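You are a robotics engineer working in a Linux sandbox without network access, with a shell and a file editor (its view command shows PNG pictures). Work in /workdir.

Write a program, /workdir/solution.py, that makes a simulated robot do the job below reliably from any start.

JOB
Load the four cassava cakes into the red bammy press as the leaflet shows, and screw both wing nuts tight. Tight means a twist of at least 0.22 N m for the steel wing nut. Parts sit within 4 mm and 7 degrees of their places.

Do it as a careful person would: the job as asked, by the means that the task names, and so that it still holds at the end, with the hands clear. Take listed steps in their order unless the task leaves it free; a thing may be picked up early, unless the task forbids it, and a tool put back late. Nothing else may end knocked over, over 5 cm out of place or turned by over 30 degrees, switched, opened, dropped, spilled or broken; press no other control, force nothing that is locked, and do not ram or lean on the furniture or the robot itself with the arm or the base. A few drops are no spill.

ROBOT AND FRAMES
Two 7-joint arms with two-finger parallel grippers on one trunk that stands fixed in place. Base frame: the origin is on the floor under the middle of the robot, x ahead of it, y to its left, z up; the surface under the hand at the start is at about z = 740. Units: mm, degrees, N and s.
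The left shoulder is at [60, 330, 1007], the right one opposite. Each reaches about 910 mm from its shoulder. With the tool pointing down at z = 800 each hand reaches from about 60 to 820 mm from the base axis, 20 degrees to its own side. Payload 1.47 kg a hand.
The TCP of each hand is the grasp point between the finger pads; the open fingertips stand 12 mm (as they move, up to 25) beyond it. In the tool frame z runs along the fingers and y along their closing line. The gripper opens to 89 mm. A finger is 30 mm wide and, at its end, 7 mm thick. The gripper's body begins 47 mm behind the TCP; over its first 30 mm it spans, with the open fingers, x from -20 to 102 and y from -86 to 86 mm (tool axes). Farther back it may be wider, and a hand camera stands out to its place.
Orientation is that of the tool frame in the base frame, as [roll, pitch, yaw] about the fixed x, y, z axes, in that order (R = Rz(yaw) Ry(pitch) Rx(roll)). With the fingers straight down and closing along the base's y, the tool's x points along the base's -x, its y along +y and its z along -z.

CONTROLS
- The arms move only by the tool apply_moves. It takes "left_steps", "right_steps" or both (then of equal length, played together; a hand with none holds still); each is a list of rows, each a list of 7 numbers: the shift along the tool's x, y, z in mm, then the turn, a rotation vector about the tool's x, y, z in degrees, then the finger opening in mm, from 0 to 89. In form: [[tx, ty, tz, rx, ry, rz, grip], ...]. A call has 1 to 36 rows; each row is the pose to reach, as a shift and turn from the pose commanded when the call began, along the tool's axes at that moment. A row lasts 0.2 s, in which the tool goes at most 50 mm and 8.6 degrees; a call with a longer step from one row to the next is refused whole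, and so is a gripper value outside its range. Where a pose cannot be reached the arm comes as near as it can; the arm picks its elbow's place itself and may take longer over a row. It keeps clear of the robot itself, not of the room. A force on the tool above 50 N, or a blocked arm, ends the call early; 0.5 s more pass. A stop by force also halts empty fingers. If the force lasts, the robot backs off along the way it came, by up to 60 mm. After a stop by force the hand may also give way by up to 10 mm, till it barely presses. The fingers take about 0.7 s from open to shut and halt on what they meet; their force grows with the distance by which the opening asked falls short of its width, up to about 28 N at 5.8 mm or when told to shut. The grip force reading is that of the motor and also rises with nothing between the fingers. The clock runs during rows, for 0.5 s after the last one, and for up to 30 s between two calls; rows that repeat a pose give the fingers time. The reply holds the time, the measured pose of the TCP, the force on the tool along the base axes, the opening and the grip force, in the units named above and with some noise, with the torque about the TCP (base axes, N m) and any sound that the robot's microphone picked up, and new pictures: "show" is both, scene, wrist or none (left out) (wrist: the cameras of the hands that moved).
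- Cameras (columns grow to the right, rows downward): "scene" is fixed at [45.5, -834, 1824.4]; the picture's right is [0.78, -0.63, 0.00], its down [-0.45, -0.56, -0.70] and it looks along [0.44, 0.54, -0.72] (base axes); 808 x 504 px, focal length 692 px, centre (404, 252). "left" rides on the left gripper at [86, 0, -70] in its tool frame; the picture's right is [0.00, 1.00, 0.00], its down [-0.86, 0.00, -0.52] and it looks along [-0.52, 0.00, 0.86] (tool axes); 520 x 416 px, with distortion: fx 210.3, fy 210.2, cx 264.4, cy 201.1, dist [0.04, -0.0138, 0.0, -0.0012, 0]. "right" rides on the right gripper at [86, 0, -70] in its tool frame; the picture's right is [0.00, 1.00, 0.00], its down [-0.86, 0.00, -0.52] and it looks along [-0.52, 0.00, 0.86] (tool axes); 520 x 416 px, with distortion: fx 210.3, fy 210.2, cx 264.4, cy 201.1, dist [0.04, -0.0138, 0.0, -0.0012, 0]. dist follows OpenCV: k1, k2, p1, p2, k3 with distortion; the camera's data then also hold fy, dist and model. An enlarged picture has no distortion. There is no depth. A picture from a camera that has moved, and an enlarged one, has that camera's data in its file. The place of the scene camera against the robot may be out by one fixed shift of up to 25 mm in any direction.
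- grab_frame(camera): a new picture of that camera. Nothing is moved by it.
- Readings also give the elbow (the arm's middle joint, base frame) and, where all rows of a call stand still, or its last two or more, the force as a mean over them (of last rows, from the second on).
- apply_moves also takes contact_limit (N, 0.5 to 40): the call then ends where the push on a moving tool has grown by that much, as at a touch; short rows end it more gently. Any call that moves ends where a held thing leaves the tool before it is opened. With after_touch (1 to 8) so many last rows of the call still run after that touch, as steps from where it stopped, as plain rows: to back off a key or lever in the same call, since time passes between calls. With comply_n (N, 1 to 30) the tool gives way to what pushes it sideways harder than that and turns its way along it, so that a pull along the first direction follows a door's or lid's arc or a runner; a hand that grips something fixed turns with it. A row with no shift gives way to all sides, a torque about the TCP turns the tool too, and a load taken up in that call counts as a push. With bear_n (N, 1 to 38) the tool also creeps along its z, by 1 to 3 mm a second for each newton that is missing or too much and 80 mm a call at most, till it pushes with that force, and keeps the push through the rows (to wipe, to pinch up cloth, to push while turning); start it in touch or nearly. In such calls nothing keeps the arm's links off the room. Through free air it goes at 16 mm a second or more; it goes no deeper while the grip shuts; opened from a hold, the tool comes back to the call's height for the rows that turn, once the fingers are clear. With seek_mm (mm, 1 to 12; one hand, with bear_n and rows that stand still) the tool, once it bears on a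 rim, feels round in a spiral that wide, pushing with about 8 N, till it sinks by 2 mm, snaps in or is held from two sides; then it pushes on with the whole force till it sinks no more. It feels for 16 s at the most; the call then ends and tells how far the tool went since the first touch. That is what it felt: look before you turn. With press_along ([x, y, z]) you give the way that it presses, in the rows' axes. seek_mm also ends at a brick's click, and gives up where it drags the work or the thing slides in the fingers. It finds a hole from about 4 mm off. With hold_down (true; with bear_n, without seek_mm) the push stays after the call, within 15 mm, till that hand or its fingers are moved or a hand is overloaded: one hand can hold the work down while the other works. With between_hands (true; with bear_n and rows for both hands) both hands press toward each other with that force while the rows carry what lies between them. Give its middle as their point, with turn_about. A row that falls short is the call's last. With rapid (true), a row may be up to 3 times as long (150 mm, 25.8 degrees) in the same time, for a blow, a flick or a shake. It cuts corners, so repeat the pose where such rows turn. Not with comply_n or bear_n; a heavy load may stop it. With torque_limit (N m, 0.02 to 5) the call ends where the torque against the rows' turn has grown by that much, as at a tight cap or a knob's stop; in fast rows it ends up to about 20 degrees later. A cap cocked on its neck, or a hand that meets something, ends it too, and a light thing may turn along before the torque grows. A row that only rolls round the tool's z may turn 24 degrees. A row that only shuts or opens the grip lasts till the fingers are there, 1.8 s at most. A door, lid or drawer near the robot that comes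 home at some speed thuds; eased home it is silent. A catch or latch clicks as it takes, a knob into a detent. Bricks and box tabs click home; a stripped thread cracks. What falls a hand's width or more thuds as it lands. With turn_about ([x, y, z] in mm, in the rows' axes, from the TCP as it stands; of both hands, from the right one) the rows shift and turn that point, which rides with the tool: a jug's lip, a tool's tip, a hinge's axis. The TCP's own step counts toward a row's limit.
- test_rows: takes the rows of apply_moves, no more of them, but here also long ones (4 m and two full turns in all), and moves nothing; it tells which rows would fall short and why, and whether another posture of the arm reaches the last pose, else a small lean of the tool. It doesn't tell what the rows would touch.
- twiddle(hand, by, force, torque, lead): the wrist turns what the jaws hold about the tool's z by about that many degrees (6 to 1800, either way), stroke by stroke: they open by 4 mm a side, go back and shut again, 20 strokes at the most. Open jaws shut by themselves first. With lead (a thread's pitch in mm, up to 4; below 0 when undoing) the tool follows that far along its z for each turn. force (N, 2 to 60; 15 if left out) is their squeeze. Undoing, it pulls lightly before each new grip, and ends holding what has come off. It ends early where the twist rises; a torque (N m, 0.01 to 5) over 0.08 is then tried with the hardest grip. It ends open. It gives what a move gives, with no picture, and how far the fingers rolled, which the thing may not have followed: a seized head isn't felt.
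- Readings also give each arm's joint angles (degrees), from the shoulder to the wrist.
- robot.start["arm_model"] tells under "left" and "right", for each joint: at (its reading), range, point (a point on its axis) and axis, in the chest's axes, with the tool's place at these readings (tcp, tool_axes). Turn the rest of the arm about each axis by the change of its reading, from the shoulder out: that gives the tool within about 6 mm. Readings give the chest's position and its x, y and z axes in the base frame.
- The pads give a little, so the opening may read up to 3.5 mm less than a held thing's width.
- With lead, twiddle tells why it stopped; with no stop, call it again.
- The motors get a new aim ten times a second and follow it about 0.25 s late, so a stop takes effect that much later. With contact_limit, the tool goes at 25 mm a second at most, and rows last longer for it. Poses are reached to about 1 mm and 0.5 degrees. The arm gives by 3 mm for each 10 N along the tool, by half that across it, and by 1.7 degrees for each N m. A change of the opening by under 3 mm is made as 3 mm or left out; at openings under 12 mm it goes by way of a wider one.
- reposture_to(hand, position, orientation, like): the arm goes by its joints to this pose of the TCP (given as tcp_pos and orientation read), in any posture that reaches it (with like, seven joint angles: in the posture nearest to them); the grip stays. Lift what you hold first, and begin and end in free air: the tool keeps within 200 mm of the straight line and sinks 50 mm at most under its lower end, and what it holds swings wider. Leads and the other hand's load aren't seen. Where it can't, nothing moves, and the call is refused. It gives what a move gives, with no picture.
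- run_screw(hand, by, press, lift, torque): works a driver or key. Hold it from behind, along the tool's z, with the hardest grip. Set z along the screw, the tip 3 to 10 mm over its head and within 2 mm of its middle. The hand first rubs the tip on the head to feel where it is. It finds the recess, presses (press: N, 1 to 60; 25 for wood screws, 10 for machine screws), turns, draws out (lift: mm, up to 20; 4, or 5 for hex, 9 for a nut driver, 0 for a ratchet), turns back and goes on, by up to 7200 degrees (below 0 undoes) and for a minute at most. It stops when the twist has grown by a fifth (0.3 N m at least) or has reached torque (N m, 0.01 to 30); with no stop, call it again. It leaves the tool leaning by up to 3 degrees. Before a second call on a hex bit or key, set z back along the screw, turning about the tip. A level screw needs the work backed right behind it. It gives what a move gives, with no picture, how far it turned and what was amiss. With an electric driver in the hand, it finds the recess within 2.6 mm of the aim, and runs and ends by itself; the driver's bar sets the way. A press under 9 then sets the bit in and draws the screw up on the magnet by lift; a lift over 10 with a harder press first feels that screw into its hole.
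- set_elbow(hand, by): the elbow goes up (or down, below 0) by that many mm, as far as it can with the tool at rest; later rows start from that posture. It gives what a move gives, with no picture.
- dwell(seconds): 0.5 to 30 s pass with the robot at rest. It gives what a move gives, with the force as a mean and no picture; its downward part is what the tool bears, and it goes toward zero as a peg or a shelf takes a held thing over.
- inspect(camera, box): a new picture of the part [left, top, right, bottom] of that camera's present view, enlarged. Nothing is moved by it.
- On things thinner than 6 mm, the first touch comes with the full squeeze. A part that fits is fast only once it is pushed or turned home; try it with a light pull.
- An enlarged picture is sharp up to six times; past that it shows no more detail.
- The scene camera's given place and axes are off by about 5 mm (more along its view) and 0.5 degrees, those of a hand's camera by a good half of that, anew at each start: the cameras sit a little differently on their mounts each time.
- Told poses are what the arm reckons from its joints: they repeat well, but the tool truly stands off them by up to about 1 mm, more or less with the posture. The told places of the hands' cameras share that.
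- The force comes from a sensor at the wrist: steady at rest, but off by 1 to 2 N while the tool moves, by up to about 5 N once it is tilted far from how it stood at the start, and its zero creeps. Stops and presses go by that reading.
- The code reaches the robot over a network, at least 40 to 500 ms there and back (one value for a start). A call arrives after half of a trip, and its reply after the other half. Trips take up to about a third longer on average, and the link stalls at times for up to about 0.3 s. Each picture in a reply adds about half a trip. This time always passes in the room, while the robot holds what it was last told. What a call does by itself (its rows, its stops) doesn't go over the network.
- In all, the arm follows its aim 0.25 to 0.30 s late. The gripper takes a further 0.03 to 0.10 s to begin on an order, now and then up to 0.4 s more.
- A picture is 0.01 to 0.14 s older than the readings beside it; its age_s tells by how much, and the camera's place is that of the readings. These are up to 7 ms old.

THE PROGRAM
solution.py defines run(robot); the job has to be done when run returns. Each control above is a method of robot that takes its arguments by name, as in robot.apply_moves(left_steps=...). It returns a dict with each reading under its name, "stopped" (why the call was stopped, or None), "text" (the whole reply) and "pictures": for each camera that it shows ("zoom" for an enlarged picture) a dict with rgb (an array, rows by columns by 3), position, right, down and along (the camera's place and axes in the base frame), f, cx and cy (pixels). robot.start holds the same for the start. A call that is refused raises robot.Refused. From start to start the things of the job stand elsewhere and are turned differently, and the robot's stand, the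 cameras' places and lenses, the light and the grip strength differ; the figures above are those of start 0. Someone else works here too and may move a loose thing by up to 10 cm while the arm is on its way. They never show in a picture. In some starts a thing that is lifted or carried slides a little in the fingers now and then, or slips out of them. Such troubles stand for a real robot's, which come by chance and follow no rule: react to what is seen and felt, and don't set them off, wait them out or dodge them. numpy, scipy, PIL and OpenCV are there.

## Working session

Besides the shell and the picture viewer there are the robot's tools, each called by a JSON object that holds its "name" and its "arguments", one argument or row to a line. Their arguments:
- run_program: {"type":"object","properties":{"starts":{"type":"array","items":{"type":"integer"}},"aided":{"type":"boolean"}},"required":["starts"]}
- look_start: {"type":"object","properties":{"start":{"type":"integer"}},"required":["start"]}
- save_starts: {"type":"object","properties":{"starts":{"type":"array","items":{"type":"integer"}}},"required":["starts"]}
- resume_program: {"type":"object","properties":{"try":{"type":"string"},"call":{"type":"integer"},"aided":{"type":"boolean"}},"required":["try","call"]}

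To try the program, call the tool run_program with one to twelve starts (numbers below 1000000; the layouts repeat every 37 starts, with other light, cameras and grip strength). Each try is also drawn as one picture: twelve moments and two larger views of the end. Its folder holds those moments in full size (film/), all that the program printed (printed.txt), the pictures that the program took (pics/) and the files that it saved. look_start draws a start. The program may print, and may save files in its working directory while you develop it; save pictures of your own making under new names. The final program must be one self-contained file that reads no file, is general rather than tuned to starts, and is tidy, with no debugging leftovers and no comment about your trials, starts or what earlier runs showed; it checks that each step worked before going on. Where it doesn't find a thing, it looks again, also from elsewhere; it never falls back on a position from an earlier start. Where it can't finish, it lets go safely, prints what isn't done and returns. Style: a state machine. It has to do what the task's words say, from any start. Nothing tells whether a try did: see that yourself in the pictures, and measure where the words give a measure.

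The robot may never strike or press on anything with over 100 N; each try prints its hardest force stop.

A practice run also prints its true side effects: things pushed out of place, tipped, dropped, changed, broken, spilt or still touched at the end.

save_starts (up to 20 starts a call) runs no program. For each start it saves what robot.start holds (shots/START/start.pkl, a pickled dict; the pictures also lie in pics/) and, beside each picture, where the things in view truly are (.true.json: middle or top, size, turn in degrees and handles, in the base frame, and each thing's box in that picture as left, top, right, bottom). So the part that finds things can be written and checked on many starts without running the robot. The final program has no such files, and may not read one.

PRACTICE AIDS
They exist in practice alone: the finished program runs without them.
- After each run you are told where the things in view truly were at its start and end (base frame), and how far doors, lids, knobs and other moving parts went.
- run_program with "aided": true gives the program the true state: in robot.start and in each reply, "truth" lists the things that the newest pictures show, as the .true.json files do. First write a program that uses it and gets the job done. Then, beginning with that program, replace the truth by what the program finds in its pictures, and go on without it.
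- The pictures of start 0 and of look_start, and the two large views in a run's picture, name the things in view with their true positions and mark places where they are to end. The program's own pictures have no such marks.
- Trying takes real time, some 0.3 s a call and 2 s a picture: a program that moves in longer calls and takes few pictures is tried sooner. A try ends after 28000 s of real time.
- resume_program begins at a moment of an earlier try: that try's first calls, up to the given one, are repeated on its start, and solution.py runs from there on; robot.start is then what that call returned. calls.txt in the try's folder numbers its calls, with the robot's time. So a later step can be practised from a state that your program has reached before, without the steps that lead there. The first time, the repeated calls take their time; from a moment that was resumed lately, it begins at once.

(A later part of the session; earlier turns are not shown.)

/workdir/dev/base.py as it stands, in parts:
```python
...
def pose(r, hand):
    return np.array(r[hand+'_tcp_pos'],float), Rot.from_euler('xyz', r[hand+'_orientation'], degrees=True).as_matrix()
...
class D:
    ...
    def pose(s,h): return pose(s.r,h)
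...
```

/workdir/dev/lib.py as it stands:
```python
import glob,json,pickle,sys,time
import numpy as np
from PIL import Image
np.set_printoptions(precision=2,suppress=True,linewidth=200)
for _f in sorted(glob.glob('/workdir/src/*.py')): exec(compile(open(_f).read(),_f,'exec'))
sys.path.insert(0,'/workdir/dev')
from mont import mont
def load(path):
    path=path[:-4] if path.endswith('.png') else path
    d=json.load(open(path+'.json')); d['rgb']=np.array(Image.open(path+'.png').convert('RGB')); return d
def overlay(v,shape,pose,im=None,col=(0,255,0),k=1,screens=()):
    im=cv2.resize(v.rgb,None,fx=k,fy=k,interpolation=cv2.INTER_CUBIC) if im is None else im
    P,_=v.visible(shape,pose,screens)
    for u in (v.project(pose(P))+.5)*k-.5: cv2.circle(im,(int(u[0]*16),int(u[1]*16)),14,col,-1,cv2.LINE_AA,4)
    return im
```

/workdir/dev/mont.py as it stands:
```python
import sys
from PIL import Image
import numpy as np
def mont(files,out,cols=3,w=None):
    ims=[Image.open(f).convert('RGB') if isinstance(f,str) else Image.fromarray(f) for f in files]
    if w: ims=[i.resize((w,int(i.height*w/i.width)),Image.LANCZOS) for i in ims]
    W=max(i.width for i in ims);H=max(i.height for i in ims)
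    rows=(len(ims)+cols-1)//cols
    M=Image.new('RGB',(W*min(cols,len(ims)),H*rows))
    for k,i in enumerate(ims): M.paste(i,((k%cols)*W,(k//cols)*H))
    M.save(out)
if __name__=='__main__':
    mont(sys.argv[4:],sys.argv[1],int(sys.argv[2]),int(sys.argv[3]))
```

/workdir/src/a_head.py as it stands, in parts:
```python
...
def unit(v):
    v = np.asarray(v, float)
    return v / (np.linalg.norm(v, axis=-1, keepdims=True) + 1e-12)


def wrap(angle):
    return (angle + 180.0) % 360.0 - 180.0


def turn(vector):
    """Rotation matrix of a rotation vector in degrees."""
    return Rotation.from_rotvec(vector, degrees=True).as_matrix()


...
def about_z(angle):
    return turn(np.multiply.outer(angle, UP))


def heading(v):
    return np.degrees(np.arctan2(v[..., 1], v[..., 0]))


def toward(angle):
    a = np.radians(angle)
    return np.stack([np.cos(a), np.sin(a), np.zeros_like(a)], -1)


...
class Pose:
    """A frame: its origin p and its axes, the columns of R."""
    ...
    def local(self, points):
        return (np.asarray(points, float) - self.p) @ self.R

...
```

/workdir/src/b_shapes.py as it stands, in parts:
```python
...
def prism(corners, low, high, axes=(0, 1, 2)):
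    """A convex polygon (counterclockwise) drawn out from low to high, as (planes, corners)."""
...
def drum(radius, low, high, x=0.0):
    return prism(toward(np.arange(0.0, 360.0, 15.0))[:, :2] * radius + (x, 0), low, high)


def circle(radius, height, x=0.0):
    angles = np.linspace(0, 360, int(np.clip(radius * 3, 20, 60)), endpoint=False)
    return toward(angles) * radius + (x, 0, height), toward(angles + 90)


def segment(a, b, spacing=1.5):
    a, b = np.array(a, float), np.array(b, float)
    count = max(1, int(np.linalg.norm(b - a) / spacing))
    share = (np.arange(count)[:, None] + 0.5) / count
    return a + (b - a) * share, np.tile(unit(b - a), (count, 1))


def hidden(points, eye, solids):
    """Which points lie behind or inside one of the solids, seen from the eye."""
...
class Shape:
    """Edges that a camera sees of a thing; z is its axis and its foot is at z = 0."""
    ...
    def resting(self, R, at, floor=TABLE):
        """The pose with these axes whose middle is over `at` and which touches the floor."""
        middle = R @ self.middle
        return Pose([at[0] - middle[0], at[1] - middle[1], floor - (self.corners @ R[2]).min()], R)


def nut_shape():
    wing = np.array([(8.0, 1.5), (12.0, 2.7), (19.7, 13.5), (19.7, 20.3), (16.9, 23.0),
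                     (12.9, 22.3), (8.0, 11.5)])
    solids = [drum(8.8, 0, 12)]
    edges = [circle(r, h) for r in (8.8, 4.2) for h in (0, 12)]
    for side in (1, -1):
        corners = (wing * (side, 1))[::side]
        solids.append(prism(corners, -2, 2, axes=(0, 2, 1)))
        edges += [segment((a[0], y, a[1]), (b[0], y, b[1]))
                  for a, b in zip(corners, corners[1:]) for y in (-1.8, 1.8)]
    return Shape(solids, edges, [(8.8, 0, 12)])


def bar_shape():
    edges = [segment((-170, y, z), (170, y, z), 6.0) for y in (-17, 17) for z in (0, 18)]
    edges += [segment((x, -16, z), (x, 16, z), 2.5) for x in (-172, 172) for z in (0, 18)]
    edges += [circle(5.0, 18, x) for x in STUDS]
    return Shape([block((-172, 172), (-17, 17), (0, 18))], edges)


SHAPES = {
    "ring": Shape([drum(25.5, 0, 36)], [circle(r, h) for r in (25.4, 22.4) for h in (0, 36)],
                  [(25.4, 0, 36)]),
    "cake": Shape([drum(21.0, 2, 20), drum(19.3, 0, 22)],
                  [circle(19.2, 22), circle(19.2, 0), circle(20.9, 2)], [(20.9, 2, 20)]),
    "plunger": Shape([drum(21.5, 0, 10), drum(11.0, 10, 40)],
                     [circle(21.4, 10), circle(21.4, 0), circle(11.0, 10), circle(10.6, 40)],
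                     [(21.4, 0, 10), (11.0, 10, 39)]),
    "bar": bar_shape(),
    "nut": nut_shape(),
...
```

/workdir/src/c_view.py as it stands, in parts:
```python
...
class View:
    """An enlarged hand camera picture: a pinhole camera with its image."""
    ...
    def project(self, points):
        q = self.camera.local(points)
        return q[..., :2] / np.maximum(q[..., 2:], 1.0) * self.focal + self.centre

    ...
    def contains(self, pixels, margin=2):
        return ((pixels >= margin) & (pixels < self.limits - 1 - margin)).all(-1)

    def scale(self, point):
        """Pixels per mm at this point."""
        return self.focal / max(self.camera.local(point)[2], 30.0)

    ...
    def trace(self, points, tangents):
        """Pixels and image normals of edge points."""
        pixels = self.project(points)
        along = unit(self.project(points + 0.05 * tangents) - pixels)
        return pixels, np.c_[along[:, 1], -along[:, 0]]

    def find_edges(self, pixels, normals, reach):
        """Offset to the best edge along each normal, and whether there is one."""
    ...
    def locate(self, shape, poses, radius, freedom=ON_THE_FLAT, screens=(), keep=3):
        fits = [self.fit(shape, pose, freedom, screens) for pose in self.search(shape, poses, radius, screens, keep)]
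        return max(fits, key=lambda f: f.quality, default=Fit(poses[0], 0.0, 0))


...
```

```bash
cd /workdir && cat tmp_a.py; ls runs/005_start11/pics | head -80; cat shots/11/pics/*scene*.true.json | head -c 3000; ls view start0/pics shots/11 shots/11/pics
```

```text
exec(open('dev/lib.py').read())
fix=np.load('dev/fix11.npy')[6:12]; fix[:3]+=np.array([0,.517,-.856])*2.2; np.save('dev/fix11b.npy',fix)
V=lambda r,i:View(load(f'runs/{r}/pics/{i:03d}_zoom'),fix)
ims=[]
def go(v,k,poses,rad=8,fr=ON_THE_FLAT):
    t=time.time(); f=v.locate(SHAPES[k],poses,rad,fr); print(k,f.pose.p,f.pose(SHAPES[k].middle),round(f.pose.lean,1),heading(f.pose.R[:,0]).round(1),round(f.quality,2),f.count,round(time.time()-t,2)); ims.append(overlay(v,SHAPES[k],f.pose))
go(V('005_start11',48),'cake',[Pose([558,-381,744])])
go(V('005_start11',53),'plunger',[Pose([681,-204,740])])
go(V('005_start11',44),'plunger',[Pose([663,-262,740])])
go(V('005_start11',58),'ring',[Pose([372,52,740])])
go(V('005_start11',67),'ring',[Pose([372,52,740])])
go(V('005_start11',57),'bar',[Pose([388,-177,740],about_z(-59))])
go(V('005_start11',23),'stud',[Pose([593,-294,849.5])])
go(V('005_start11',37),'stud',[Pose([593,12,849.5])])
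go(V('005_start11',12),'seat',[Pose([593,-108,767])])
N=SHAPES['nut']
H=lambda at:[N.resting(about_z(a),at) for a in range(0,180,15)]+[N.resting(about_z(a)@turn([90,0,0]),at) for a in range(0,360,15)]
go(V('003_start11',5),'nut',H([514,-105]))
go(V('003_start11',16),'nut',H([740,-351]))
go(V('005_start11',44),'nut',H([740,-351]))
mont(ims,'view/a.png',4)
000_left.json
000_left.png
000_right.json
000_right.png
000_scene.json
000_scene.png
002_zoom.json
002_zoom.png
003_zoom.json
003_zoom.png
004_zoom.json
004_zoom.png
005_zoom.json
005_zoom.png
006_zoom.json
006_zoom.png
007_zoom.json
007_zoom.png
010_zoom.json
010_zoom.png
011_zoom.json
011_zoom.png
012_zoom.json
012_zoom.png
013_zoom.json
013_zoom.png
017_zoom.json
017_zoom.png
018_zoom.json
018_zoom.png
019_zoom.json
019_zoom.png
020_zoom.json
020_zoom.png
022_zoom.json
022_zoom.png
023_zoom.json
023_zoom.png
025_zoom.json
025_zoom.png
027_zoom.json
027_zoom.png
028_zoom.json
028_zoom.png
029_zoom.json
029_zoom.png
032_zoom.json
032_zoom.png
033_zoom.json
033_zoom.png
034_zoom.json
034_zoom.png
035_zoom.json
035_zoom.png
036_zoom.json
036_zoom.png
037_zoom.json
037_zoom.png
043_zoom.json
043_zoom.png
044_zoom.json
044_zoom.png
045_zoom.json
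045_zoom.png
047_zoom.json
047_zoom.png
048_zoom.json
048_zoom.png
052_zoom.json
052_zoom.png
053_zoom.json
053_zoom.png
056_zoom.json
056_zoom.png
057_zoom.json
057_zoom.png
058_zoom.json
058_zoom.png
060_zoom.json
060_zoom.png
{"time_s": 0.0, "things": [{"name": "press ring", "centre": [431.0, 262.0, 758.0], "size": [51.0, 51.0, 36.0], "yaw": 8.0, "tilt": 0, "foot_top_z": [740.0, 776.0], "box": [262, 136, 295, 171]}, {"name": "cassava cake", "centre": [558.0, -381.0, 755.0], "size": [42.0, 42.0, 22.0], "yaw": -114.0, "tilt": 0, "foot_top_z": [744.0, 766.0], "box": [571, 377, 599, 404]}, {"name": "wooden plunger", "centre": [799.0, 136.0, 760.0], "size": [43.0, 43.0, 40.0], "yaw": 165.0, "tilt": 0, "foot_top_z": [740.0, 780.0], "box": [469, 70, 493, 96]}, {"name": "press ring", "centre": [591.0, 166.0, 758.0], "size": [51.0, 51.0, 36.0], "yaw": 109.0, "tilt": 0, "foot_top_z": [740.0, 776.0], "box": [368, 121, 398, 156]}, {"name": "cassava cake", "centre": [526.0, -454.0, 755.0], "size": [42.0, 42.0, 22.0], "yaw": -114.0, "tilt": 0, "foot_top_z": [744.0, 766.0], "box": [588, 426, 618, 454]}, {"name": "wooden plunger", "centre": [685.0, -72.0, 760.0], "size": [43.0, 43.0, 40.0], "yaw": -90.0, "tilt": 0, "foot_top_z": [740.0, 780.0], "box": [500, 192, 525, 217]}, {"name": "press ring", "centre": [372.0, 52.0, 758.0], "size": [51.0, 51.0, 36.0], "yaw": -40.0, "tilt": 0, "foot_top_z": [740.0, 776.0], "box": [310, 246, 343, 281]}, {"name": "cassava cake", "centre": [632.0, -413.0, 755.0], "size": [42.0, 42.0, 22.0], "yaw": -114.0, "tilt": 0, "foot_top_z": [744.0, 766.0], "box": [617, 362, 646, 389]}, {"name": "wooden plunger", "centre": [681.0, -204.0, 760.0], "size": [43.0, 43.0, 40.0], "yaw": -52.0, "tilt": 0, "foot_top_z": [740.0, 780.0], "box": [550, 249, 577, 275]}, {"name":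 "press ring", "centre": [707.0, 74.0, 758.0], "size": [51.0, 51.0, 36.0], "yaw": -95.0, "tilt": 0, "foot_top_z": [740.0, 776.0], "box": [452, 118, 482, 153]}, {"name": "cassava cake", "centre": [599.0, -486.0, 755.0], "size": [42.0, 42.0, 22.0], "yaw": -114.0, "tilt": 0, "foot_top_z": [744.0, 766.0], "box": [635, 411, 665, 438]}, {"name": "wooden plunger", "centre": [663.0, -262.0, 760.0], "size": [43.0, 43.0, 40.0], "yaw": -70.0, "tilt": 0, "foot_top_z": [740.0, 780.0], "box": [566, 281, 593, 308]}, {"name": "press bar", "centre": [388.0, -177.0, 749.0], "size": [344.0, 34.0, 18.0], "yaw": -59.0, "tilt": 0, "foot_top_z": [740.0, 758.0], "box": [320, 318, 392, 360]}, {"name": "steel wing nut", "centre": [514.0, -105.0, 749.0], "size": [40.0, 18.0, 23.0], "yaw": -6.0, "tilt": 90, "foot_top_z": [740.0, 758.0]}, {"name": "steel wing nut", "centre": [740.0, -351.0, 751.0], "size": [40.0, 18.0, 23.0], "yaw": -80.0, "tilt": 0, "foot_top_z": [740.0, 763.0], "box": [640, 296, 662, 313]}, {"name": "blue enamel tray", "centre": [579.0, -433.0, 746.0], "size": [180.0, 180.0, 12.0], "yaw": -114.0, "tilt": 0, "foot_top_z": [740.0, 752.0], "box": [557, 340, 687, 478]}]}shots/11:
pics
start.pkl

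shots/11/pics:
000_left.json
000_left.png
000_left.true.json
000_right.json
000_right.png
000_right.true.json
000_scene.json
000_scene.png
000_scene.true.json

start0/pics:
000_left.json
000_left.png
000_right.json
000_right.png
000_scene.json
000_scene.png

view:
a.png
b.png
sc0.png
sc1.png
sc2.png
sc3.png
```

View /workdir/start0/pics/000_scene.png

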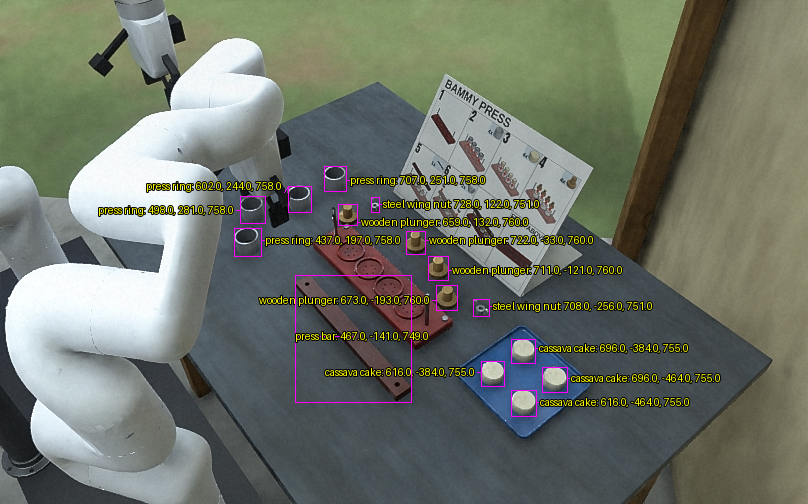

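```bash
cd /workdir && python tmp_a.py && python dev/mont.py view/b.png 2 780 runs/005_start11/pics/053_zoom.png runs/005_start11/pics/044_zoom.png runs/003_start11/pics/005_zoom.png runs/003_start11/pics/016_zoom.png
```

```text
cake [ 558.59 -380.55  744.  ] [ 558.59 -380.55  755.  ] 0.0 -3.9 0.86 104 0.05
plunger [ 681.96 -204.11  740.  ] [ 681.96 -204.11  760.  ] 0.0 4.0 0.88 164 0.04
plunger [ 664.74 -261.32  740.  ] [ 664.74 -261.32  760.  ] 0.0 5.5 0.56 167 0.04
ring [371.94  51.73 740.  ] [371.94  51.73 758.  ] 0.0 -2.3 0.82 185 0.04
ring [371.88  51.78 740.  ] [371.88  51.78 758.  ] 0.0 -2.3 0.88 185 0.04
bar [ 388.56 -176.92  740.  ] [ 388.56 -176.92  749.  ] 0.0 -59.3 0.89 79 0.04
stud [ 592.88 -294.53  849.5 ] [ 592.88 -294.53  805.  ] 0.0 9.9 0.92 88 0.04
stud [592.77  12.16 849.5 ] [592.77  12.16 805.  ] 0.0 0.9 0.93 86 0.04
seat [ 592.89 -108.22  767.  ] [ 592.89 -108.22  763.5 ] 0.0 4.5 0.93 120 0.03
nut [514.35 -93.72 748.8 ] [ 513.87 -105.21  748.8 ] 90.0 -2.4 0.61 136 0.13
nut [ 740.09 -350.86  740.  ] [ 740.09 -350.86  751.5 ] 0.0 99.9 0.91 139 0.12
nut [ 738.9  -350.74  740.  ] [ 738.9  -350.74  751.5 ] 0.0 99.5 0.73 139 0.1
```

View /workdir/view/b.png

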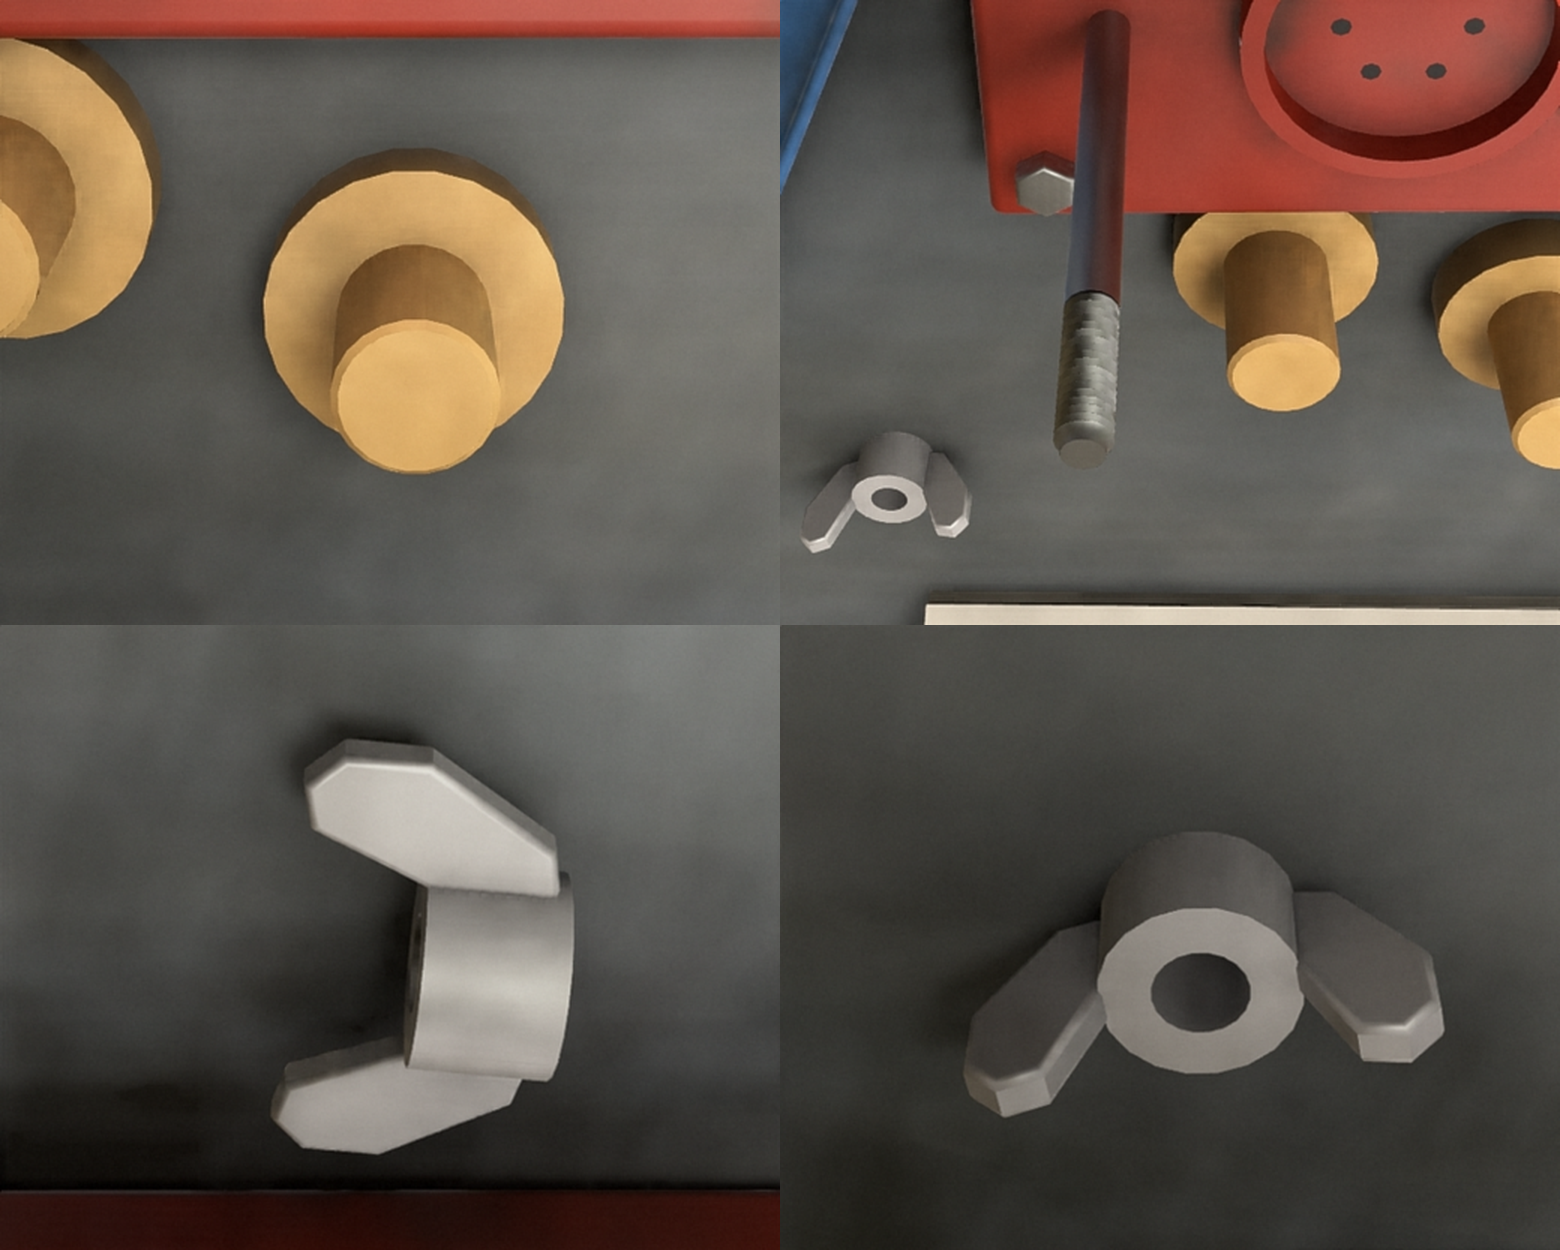

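```bash
cd /workdir && cat > dev/dimfit.py <<'EOF'
exec(open('/workdir/dev/lib.py').read())
def dimfit(edgefun, x0, obs, reaches=(2.5,1.5,1.0,0.7,0.5), prior=None):
    """edgefun(x,k)->(shape,pose) for observation k"""
    x=np.array(x0,float)
    for reach in reaches:
        data=[]
        for k,v in enumerate(obs):
            sh,po=edgefun(x,k)
            here=po.local(v.eye)
            seen=~hidden(sh.points,here,sh.solids)&v.contains(v.project(po(sh.points)),4)
            px,n=v.trace(po(sh.points[seen]),sh.tangents[seen]@po.R.T)
            off,good=v.find_edges(px,n,max(2,round(reach*v.scale(po.p))))
            data.append((np.where(seen)[0][good],(px+off[:,None]*n)[good],n[good],v.scale(po.p)))
        def res(y):
            out=[]
            for k,v in enumerate(obs):
                sh,po=edgefun(y,k); i,e,n,s=data[k]
                out.append(((v.project(po(sh.points[i]))-e)*n).sum(1)/s)
            out.append((y-x0)*(0.02 if prior is None else prior))
            return np.concatenate(out)
        r=least_squares(res,x,loss='cauchy',f_scale=0.2); x=r.x
        print(reach,x.round(2),np.median(np.abs(r.fun)).round(3),len(r.fun))
    return x
def circ(r,h,n=48):
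    a=np.linspace(0,360,n,endpoint=False); return toward(a)*r+(0,0,h),toward(a+90)
def seg(a,b,n=6):
    a,b=np.array(a,float),np.array(b,float); s=(np.arange(n)[:,None]+.5)/n
    return a+(b-a)*s,np.tile(unit(b-a),(n,1))
EOF
cat > tmp_a.py <<'EOF'
exec(open('dev/dimfit.py').read())
fix=np.load('dev/fix11b.npy')
V=lambda r,i:View(load(f'runs/{r}/pics/{i:03d}_zoom'),fix)
obs=[V('005_start11',53),V('005_start11',44),V('005_start11',44),V('005_start11',52),V('005_start11',43),V('005_start11',43)]
which=[0,1,0,0,0,1]
def ef(x,k):
    rd,hd,rk,rt,ht=x[:5]
    sh=Shape([drum(rd,0,hd),drum(rk,hd,ht-1),drum(rt,hd,ht)],[circ(rd,hd),circ(rd,0),circ(rk,hd),circ(rt,ht)])
    w=which[k]
    return sh,Pose([x[5+2*w],x[6+2*w],740])
x=dimfit(ef,np.array([21.5,10,10.8,10,39,681,-204,663,-262.]),obs)
ims=[overlay(v,*ef(x,k)) for k,v in enumerate(obs)]
mont(ims,'view/a.png',3)
EOF
python tmp_a.py
```

```text
2.5 [  21.59   11.01   10.73   11.02   38.27  681.83 -204.03  663.45 -261.39] 0.219 709
1.5 [  21.61   10.97   10.8    11.06   38.17  681.87 -204.04  663.54 -261.38] 0.18 706
1.0 [  21.6    10.98   10.79   11.06   38.17  681.87 -204.06  663.53 -261.38] 0.178 711
0.7 [  21.6    10.98   10.81   11.07   38.19  681.86 -204.05  663.52 -261.38] 0.173 704
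0.5 [  21.6    10.98   10.81   11.06   38.18  681.86 -204.06  663.54 -261.38] 0.173 704
```

View /workdir/view/a.png

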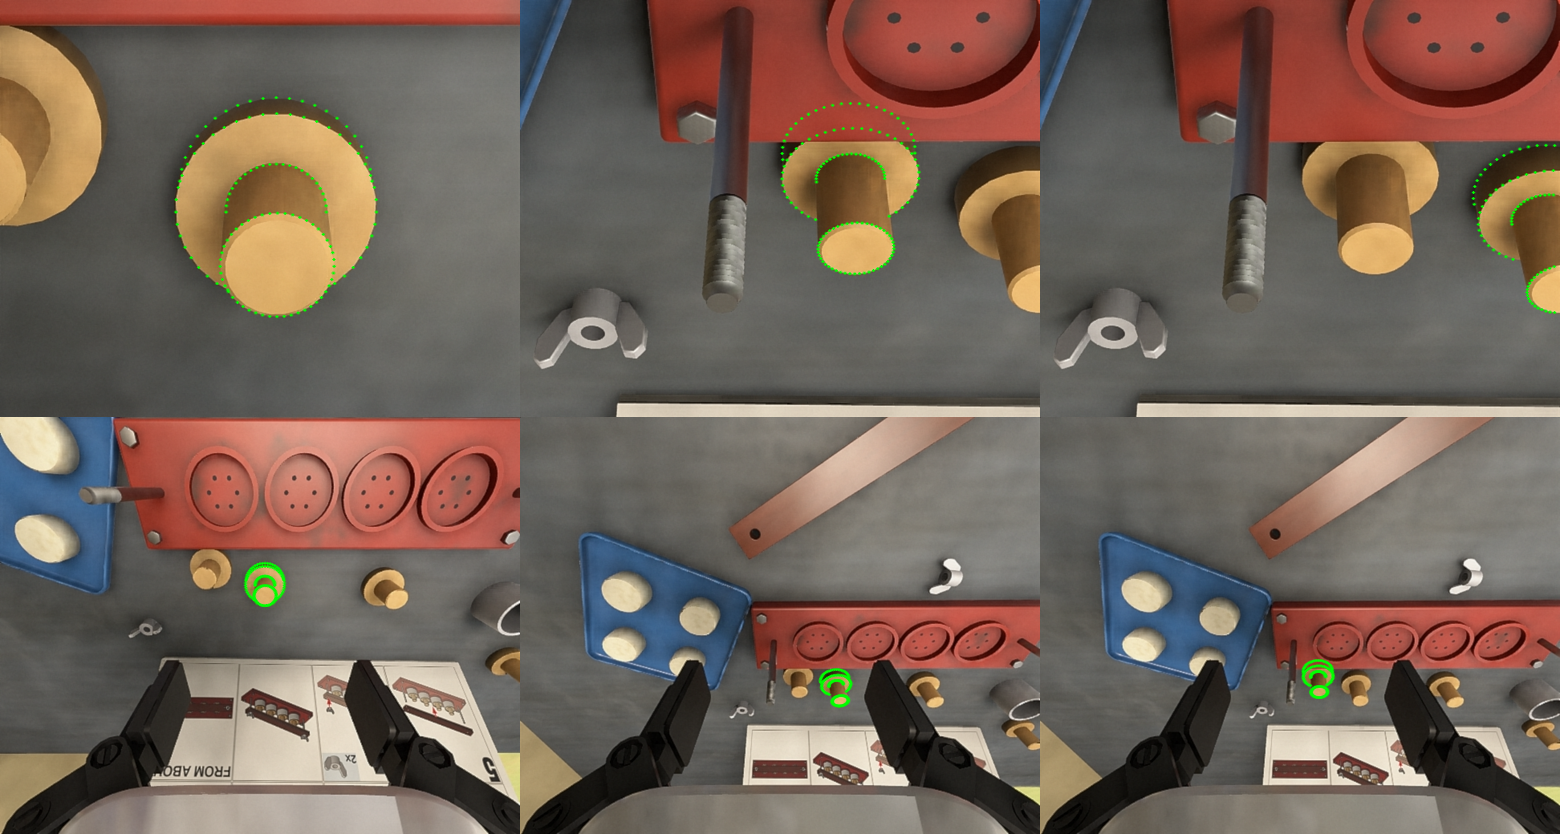

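```bash
cd /workdir && ls runs/003_start11/pics/*.png | tr '\n' ' '; cat > tmp_a.py <<'EOF'
exec(open('dev/dimfit.py').read())
fix=np.load('dev/fix11b.npy')
V=lambda r,i:View(load(f'runs/{r}/pics/{i:03d}_zoom'),fix)
import os
fs=sorted(glob.glob('runs/003_start11/pics/*_zoom.png'))
mont(fs,'view/b.png',5,310); print([os.path.basename(f)[:3] for f in fs])
EOF
python tmp_a.py
```

```text
runs/003_start11/pics/000_left.png runs/003_start11/pics/000_right.png runs/003_start11/pics/000_scene.png runs/003_start11/pics/002_right.png runs/003_start11/pics/004_right.png runs/003_start11/pics/005_zoom.png runs/003_start11/pics/009_right.png runs/003_start11/pics/010_zoom.png runs/003_start11/pics/011_zoom.png runs/003_start11/pics/012_scene.png runs/003_start11/pics/016_zoom.png runs/003_start11/pics/023_scene.png ['005', '010', '011', '016']
```

View /workdir/view/b.png

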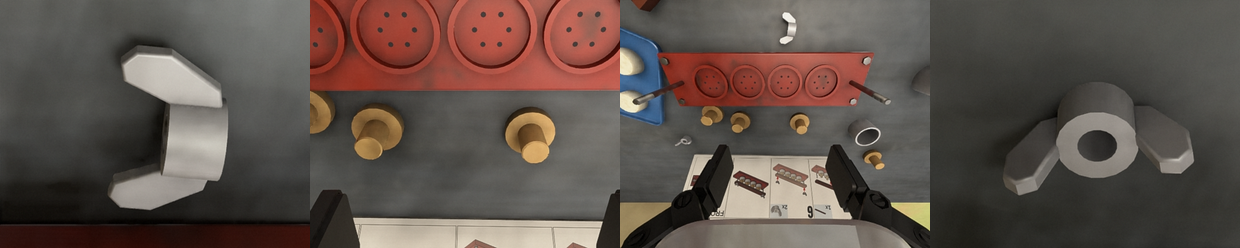

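```bash
cd /workdir && cat > tmp_a.py <<'EOF'
exec(open('dev/dimfit.py').read())
fix=np.load('dev/fix11b.npy')
V=lambda r,i:View(load(f'runs/{r}/pics/{i:03d}_zoom'),fix)
obs=[V('003_start11',5),V('003_start11',16),V('005_start11',44)]
def shape(x):
    rh,hh,rb,t=x[:4]
    wing=np.array([(8,x[4]),(x[5],x[6]),(x[7],x[8]),(x[7],x[9]),(x[10],x[11]),(x[12],x[13]),(8,x[14])])
    solids=[drum(rh,0,hh)]; edges=[circ(r,h,24) for r in (rh,rb) for h in (0,hh)]
    for side in (1,-1):
        c=(wing*(side,1))[::side]
        solids.append(prism(c,-t,t,axes=(0,2,1)))
        edges+=[seg((a[0],y,a[1]),(b[0],y,b[1]),6) for a,b in zip(c,c[1:]) for y in (-t+.1,t-.1)]
    return Shape(solids,edges)
def ef(x,k):
    sh=shape(x)
    if k==0:
        R=about_z(x[17])@turn([90+x[18],0,0])@about_z(x[19])
        return sh,sh.resting(R,x[15:17])
    return sh,Pose([x[20],x[21],740],about_z(x[22]))
x0=np.array([8.8,12,4.2,2, 1.5,12,2.7,19.7,13.5,20.3,16.9,23,12.9,22.3,11.5, 513.9,-105.2,-4,0,0, 740,-350.9,100.])
x=dimfit(ef,x0,obs,reaches=(1.5,1,.7,.5,.4,.4))
ims=[overlay(v,*ef(x,k),k=2) for k,v in enumerate(obs[:2])]
mont(ims,'view/a.png',2,780)
EOF
python tmp_a.py
```

```text
1.5 [   9.1    11.04    4.26    1.92   -0.4    12.85    1.37   19.74   11.99   18.96   17.     21.7    12.9    20.61    9.49  513.71 -105.06   -6.09   -0.26    0.24  740.98 -350.95  100.09] 0.146 467
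1 [   9.14   10.67    4.25    2.     -0.48   12.75    1.02   19.72   11.58   18.64   16.88   21.48   13.09   20.32    9.14  513.58 -105.12   -6.35   -1.07   -0.29  741.26 -351.    100.06] 0.135 464
0.7 [   9.11   10.48    4.26    2.05   -0.67   12.74    0.81   19.7    11.38   18.41   16.91   21.25   13.17   20.14    8.46  513.65 -105.14   -6.35   -0.69   -0.29  741.46 -351.     99.96] 0.125 458
0.5 [   9.06   10.43    4.27    2.09   -0.73   12.72    0.73   19.71   11.37   18.35   16.93   21.13   13.33   20.12    8.52  513.74 -105.13   -6.36   -0.3    -0.37  741.54 -351.     99.95] 0.114 459
0.4 [   9.09   10.41    4.27    2.1    -0.73   12.72    0.7    19.71   11.37   18.34   16.98   21.08   13.45   20.12    8.57  513.75 -105.11   -6.47   -0.15   -0.45  741.56 -350.99   99.92] 0.115 457
0.4 [   9.08   10.4     4.27    2.09   -0.71   12.71    0.69   19.71   11.35   18.33   16.97   21.09   13.44   20.11    8.63  513.76 -105.12   -6.52   -0.15   -0.4   741.56 -351.     99.93] 0.118 457
```

View /workdir/view/a.png

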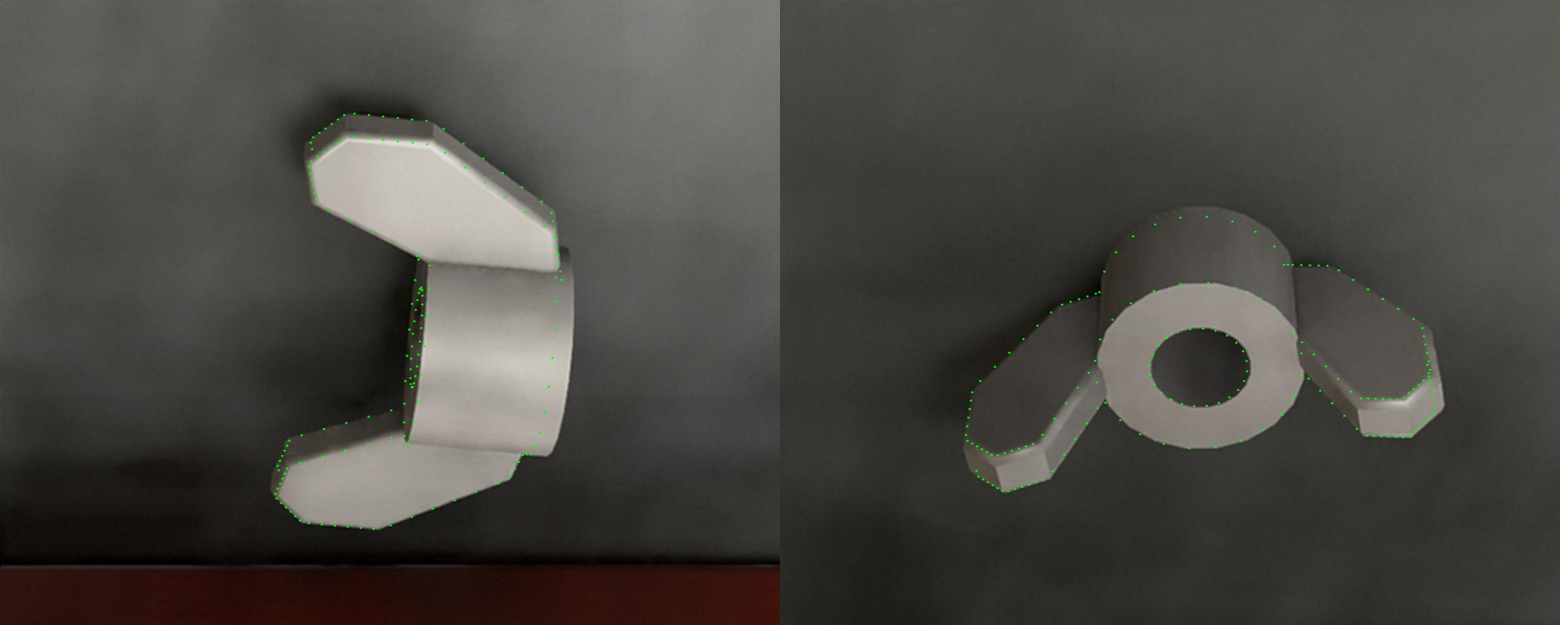

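```bash
cd /workdir && python - <<'EOF'
import re
s=open('src/b_shapes.py').read()
old=s[s.index('def nut_shape'):s.index('def bar_shape')]
new='''def nut_shape():
    wing = np.array([(8.0, 1.0), (12.7, 2.3), (19.75, 13.0), (19.75, 20.0), (17.0, 22.8),
                     (13.3, 21.8), (8.0, 10.3)])
    solids = [drum(9.0, 0, 12)]
    edges = [circle(r, h) for r in (9.0, 4.25) for h in (0, 12)]
    for side in (1, -1):
        corners = (wing * (side, 1))[::side]
        solids.append(prism(corners, -2.2, 2.2, axes=(0, 2, 1)))
        edges += [segment((a[0], y, a[1]), (b[0], y, b[1]))
                  for a, b in zip(corners, corners[1:]) for y in (-2.05, 2.05)]
    return Shape(solids, edges, [(9.0, 0, 12)])


'''
s=s.replace(old,new)
old=s[s.index('    "plunger": Shape'):s.index('    "bar": bar_shape')]
new='''    "plunger": Shape([drum(21.5, 0, 11), drum(11.0, 11, 38.7), drum(10.0, 11, 40)],
                     [circle(21.5, 11), circle(21.5, 0), circle(10.9, 11), circle(10.9, 38.7)],
                     [(21.5, 0, 11), (10.9, 11, 38)]),
'''
s=s.replace(old,new)
open('src/b_shapes.py','w').write(s)
EOF
cat > tmp_a.py <<'EOF'
exec(open('dev/lib.py').read())
fix=np.load('dev/fix11b.npy')
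V=lambda r,i:View(load(f'runs/{r}/pics/{i:03d}_zoom'),fix)
ims=[]
def go(v,k,poses,rad=8,fr=ON_THE_FLAT):
    t=time.time(); f=v.locate(SHAPES[k],poses,rad,fr); print(k,f.pose.p,f.pose(SHAPES[k].middle),round(f.pose.lean,1),heading(f.pose.R[:,0]).round(1),round(f.quality,2),f.count,round(time.time()-t,2)); ims.append(overlay(v,SHAPES[k],f.pose))
go(V('005_start11',53),'plunger',[Pose([681,-204,740])])
go(V('005_start11',44),'plunger',[Pose([663,-262,740])])
go(V('003_start11',10),'plunger',[Pose([681,-204,740])])
go(V('003_start11',10),'plunger',[Pose([685,-72,740])])
N=SHAPES['nut']
H=lambda at:[N.resting(about_z(a),at) for a in range(0,180,15)]+[N.resting(about_z(a)@turn([90,0,0]),at) for a in range(0,360,15)]
go(V('003_start11',5),'nut',H([514,-105]))
go(V('003_start11',16),'nut',H([740,-351]))
go(V('005_start11',44),'nut',H([740,-351]))
mont(ims,'view/a.png',4)
EOF
python tmp_a.py
```

```text
plunger [ 681.79 -204.14  740.  ] [ 681.79 -204.14  760.  ] 0.0 -0.7 0.96 165 0.05
plunger [ 663.34 -261.44  740.  ] [ 663.34 -261.44  760.  ] 0.0 -2.3 0.69 164 0.04
plunger [ 681.93 -204.24  740.  ] [ 681.93 -204.24  760.  ] 0.0 -2.7 0.87 166 0.04
plunger [685.9  -71.37 740.  ] [685.9  -71.37 760.  ] 0.0 -2.2 0.9 165 0.04
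nut [515.25 -93.42 749.  ] [ 513.91 -104.74  749.  ] 90.0 -6.7 0.91 141 0.13
nut [ 740.37 -350.81  740.  ] [ 740.37 -350.81  751.4 ] 0.0 99.7 0.92 145 0.13
nut [ 739.15 -350.79  740.  ] [ 739.15 -350.79  751.4 ] 0.0 100.8 0.8 147 0.12
```

```bash
cd /workdir && python dev/mont.py view/a.png 4 390 $(ls runs/010_start16/pics/*_zoom.png | head -10) $(ls runs/010_start13/pics/*_zoom.png | sed -n 5,10p); python -c "
import pickle;t=pickle.load(open('runs/010_start16/truth.pkl','rb'))
for x in t: print(x['name'],x['centre'],x['yaw'],x['tilt'])"
```

```text
press ring [616.0, 221.0, 758.0] -129.0 0
cassava cake [539.0, -430.0, 755.0] -90.0 0
wooden plunger [716.0, 129.0, 760.0] -85.0 0
press ring [627.0, 102.0, 758.0] -137.0 0
cassava cake [539.0, -510.0, 755.0] -90.0 0
wooden plunger [758.0, -49.0, 760.0] -114.0 0
press ring [722.0, 269.0, 758.0] 44.0 0
cassava cake [619.0, -430.0, 755.0] -90.0 0
wooden plunger [741.0, -177.0, 760.0] -52.0 0
press ring [545.0, 167.0, 758.0] 44.0 0
cassava cake [619.0, -510.0, 755.0] -90.0 0
wooden plunger [778.0, -266.0, 760.0] -104.0 0
press bar [451.0, -42.0, 749.0] -101.0 0
steel wing nut [776.0, 64.0, 751.0] -115.0 0
steel wing nut [778.0, -409.0, 749.0] -83.0 90
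blue enamel tray [579.0, -470.0, 746.0] -90.0 0
leaflet [962.0, -141.0, 873.0] -90.0 0
```

View /workdir/view/a.png

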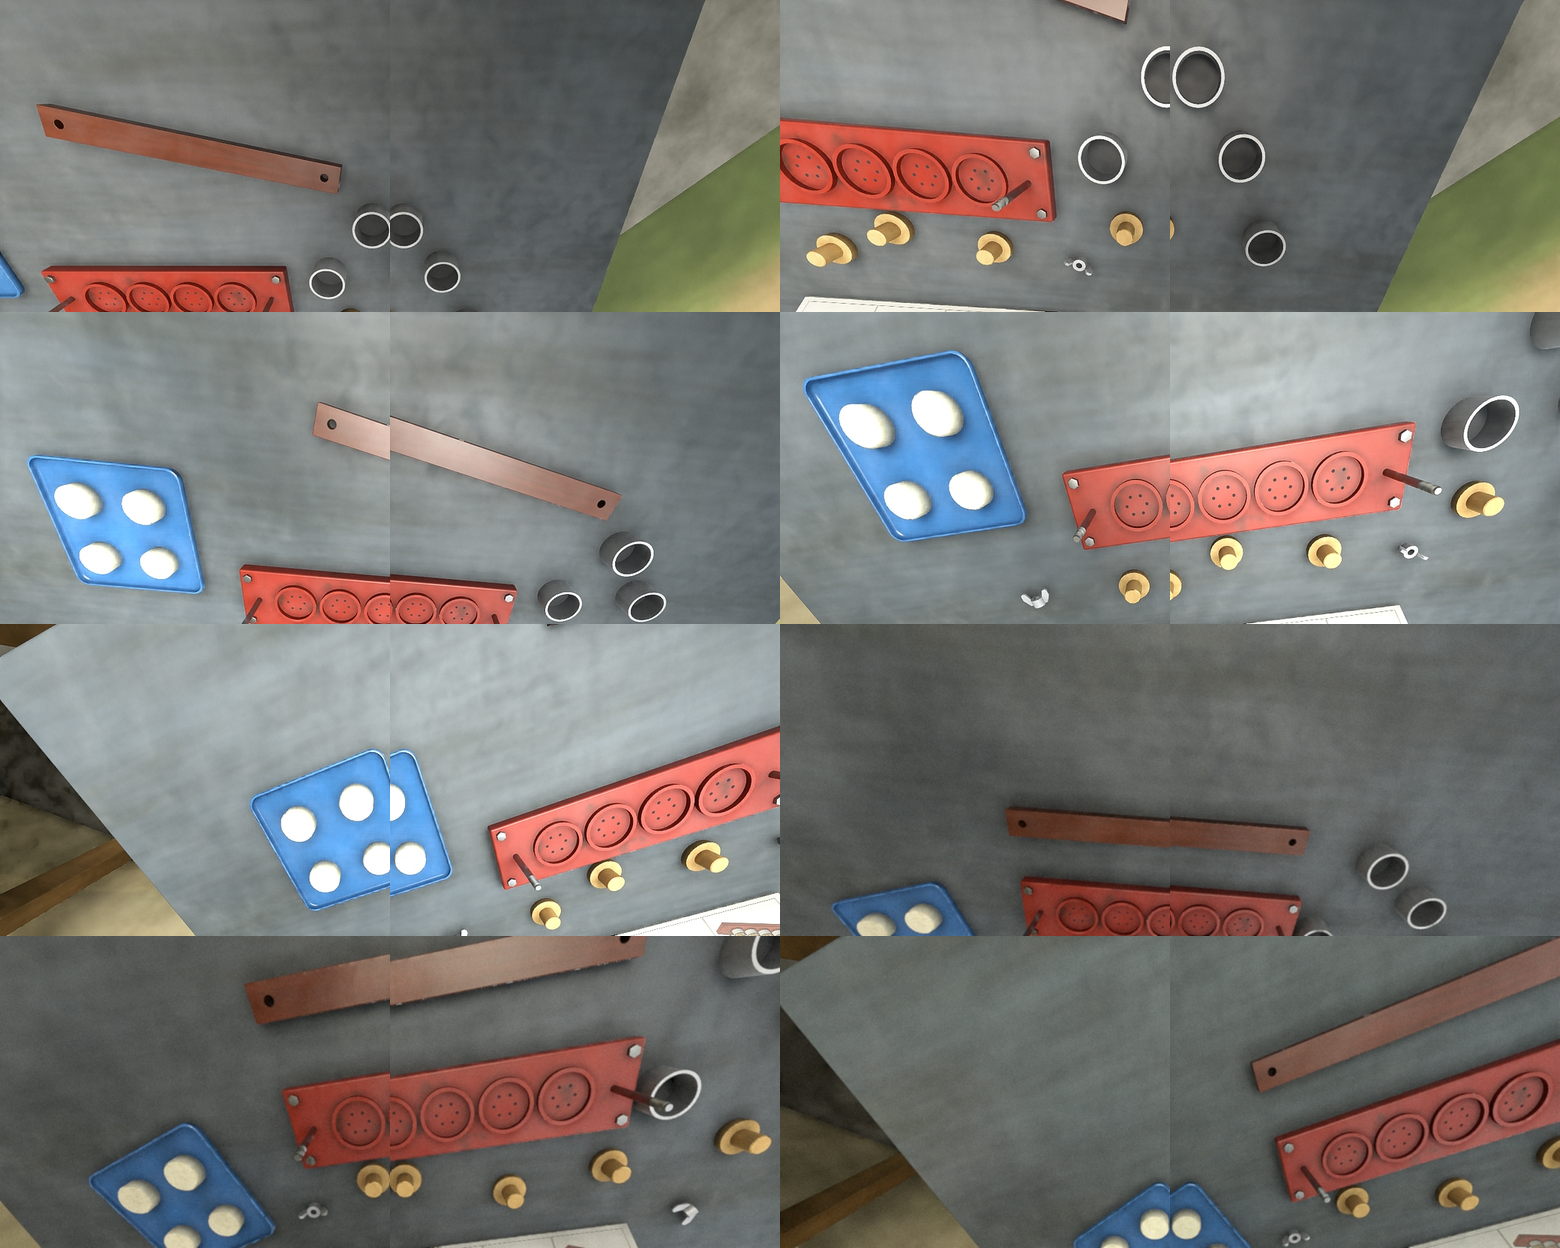

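```bash
cd /workdir && cat > tmp_a.py <<'EOF'
exec(open('dev/lib.py').read())
SH={'L':np.array([60,330]),'R':np.array([60,-330])}
for s in range(20):
    th={}
    for c in ('scene','left','right'):
        for t in json.load(open(f'shots/{s}/pics/000_{c}.true.json'))['things']: th[t['name']+str(t['centre'])]=t
    T=list(th.values()); st=pickle.load(open(f'shots/{s}/start.pkl','rb'))
    lf=[t for t in T if t['name']=='leaflet']
    out=f"{s:2d} lf{lf[0]['centre'][:2] if lf else None} "
    far=lambda n:max([min(np.hypot(*(np.array(t['centre'][:2])-v)) for v in SH.values()) for t in T if n in t['name']] or [0])
    out+=f"ring{far('ring'):.0f} cake{far('cake'):.0f} pl{far('plunger'):.0f} |"
    for t in T:
        if 'nut' in t['name']:
            c=np.array(t['centre'][:2]); h=min(SH,key=lambda k:np.hypot(*(c-SH[k]))); d=c-SH[h]
            out+=f" {h}{np.hypot(*d):.0f} t{t['tilt']} wing-rad{abs(wrap(2*(t['yaw']-heading(d)))/2):.0f} {c.astype(int)};"
    print(out, np.round(st['left_tcp_pos']),np.round(st['right_tcp_pos']))
EOF
python tmp_a.py
```

```text
 0 lfNone ring652 cake650 pl726 | L700 t0 wing-rad88 [728 122]; R652 t0 wing-rad83 [ 708 -256]; [ 377.  268. 1135.] [ 390.  -38. 1063.]
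 1 lfNone ring671 cake626 pl772 | L739 t90 wing-rad62 [750  64]; R665 t0 wing-rad83 [ 725 -348]; [ 421.  192. 1123.] [ 431. -167. 1050.]
 2 lfNone ring642 cake588 pl716 | L712 t90 wing-rad30 [759 192]; R614 t0 wing-rad71 [ 674 -346]; [ 422.  191. 1049.] [ 382.  -86. 1100.]
 3 lfNone ring715 cake583 pl729 | L766 t90 wing-rad82 [826 305]; R679 t0 wing-rad80 [ 737 -274]; [ 369.  279. 1094.] [ 391.  -30. 1086.]
 4 lfNone ring711 cake645 pl771 | L501 t90 wing-rad37 [539 183]; R694 t0 wing-rad63 [ 752 -376]; [ 424.  185. 1062.] [ 365. -142. 1123.]
 5 lfNone ring696 cake646 pl765 | L580 t90 wing-rad78 [616 166]; R707 t0 wing-rad90 [ 767 -341]; [ 336.  201. 1130.] [ 473. -128. 1038.]
 6 lfNone ring678 cake681 pl793 | R464 t90 wing-rad12 [ 486 -147]; R661 t0 wing-rad86 [ 717 -405]; [ 353.  168. 1120.] [ 412. -211. 1027.]
 7 lfNone ring746 cake574 pl689 | L490 t90 wing-rad4 [510 136]; R655 t0 wing-rad58 [ 704 -451]; [ 443.  133. 1059.] [ 394. -243. 1053.]
 8 lfNone ring649 cake671 pl784 | L768 t90 wing-rad73 [778  58]; R726 t0 wing-rad89 [ 786 -329]; [ 416.  202. 1055.] [ 434. -158. 1037.]
 9 lfNone ring692 cake637 pl719 | L634 t90 wing-rad44 [683 210]; R689 t90 wing-rad74 [ 749 -318]; [ 400.  235. 1086.] [ 386.  -61. 1077.]
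10 lfNone ring795 cake623 pl741 | L596 t90 wing-rad90 [628 148]; R721 t0 wing-rad63 [ 778 -400]; [ 361.  152. 1131.] [ 350. -606. 1039.]
11 lfNone ring696 cake578 pl764 | R507 t90 wing-rad32 [ 514 -105]; R680 t0 wing-rad78 [ 740 -351]; [ 425.  183. 1042.] [ 424. -186. 1053.]
12 lfNone ring636 cake590 pl667 | R733 t90 wing-rad39 [717  -4]; R661 t0 wing-rad76 [ 718 -396]; [ 348.  181. 1104.] [ 370. -128. 1125.]
13 lfNone ring670 cake760 pl766 | L815 t90 wing-rad51 [854 146]; R719 t0 wing-rad90 [ 779 -326]; [ 388.  252. 1121.] [ 376. -111. 1079.]
14 lfNone ring712 cake668 pl652 | L744 t90 wing-rad34 [768 100]; R457 t90 wing-rad70 [ 495 -471]; [ 412.  210. 1094.] [ 372. -124. 1114.]
15 lfNone ring761 cake683 pl691 | R622 t90 wing-rad48 [ 659 -163]; R638 t0 wing-rad65 [ 683 -467]; [ 480.   97. 1135.] [ 337. -199. 1135.]
16 lfNone ring665 cake587 pl752 | L764 t0 wing-rad85 [776  64]; R722 t90 wing-rad77 [ 778 -409]; [ 405.  224. 1097.] [ 381.  -93. 1129.]
17 lfNone ring693 cake518 pl646 | L452 t90 wing-rad23 [507 264]; R625 t90 wing-rad52 [ 685 -329]; [ 416.  204. 1124.] [ 370. -130. 1110.]
18 lfNone ring743 cake614 pl682 | R503 t90 wing-rad63 [489 -67]; R680 t0 wing-rad54 [ 734 -418]; [ 379.  100. 1064.] [ 398. -235. 1095.]
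19 lfNone ring612 cake661 pl725 | L719 t90 wing-rad69 [762 174]; R668 t90 wing-rad47 [ 723 -251]; [ 341.  192. 1121.] [ 365. -141. 1121.]
```

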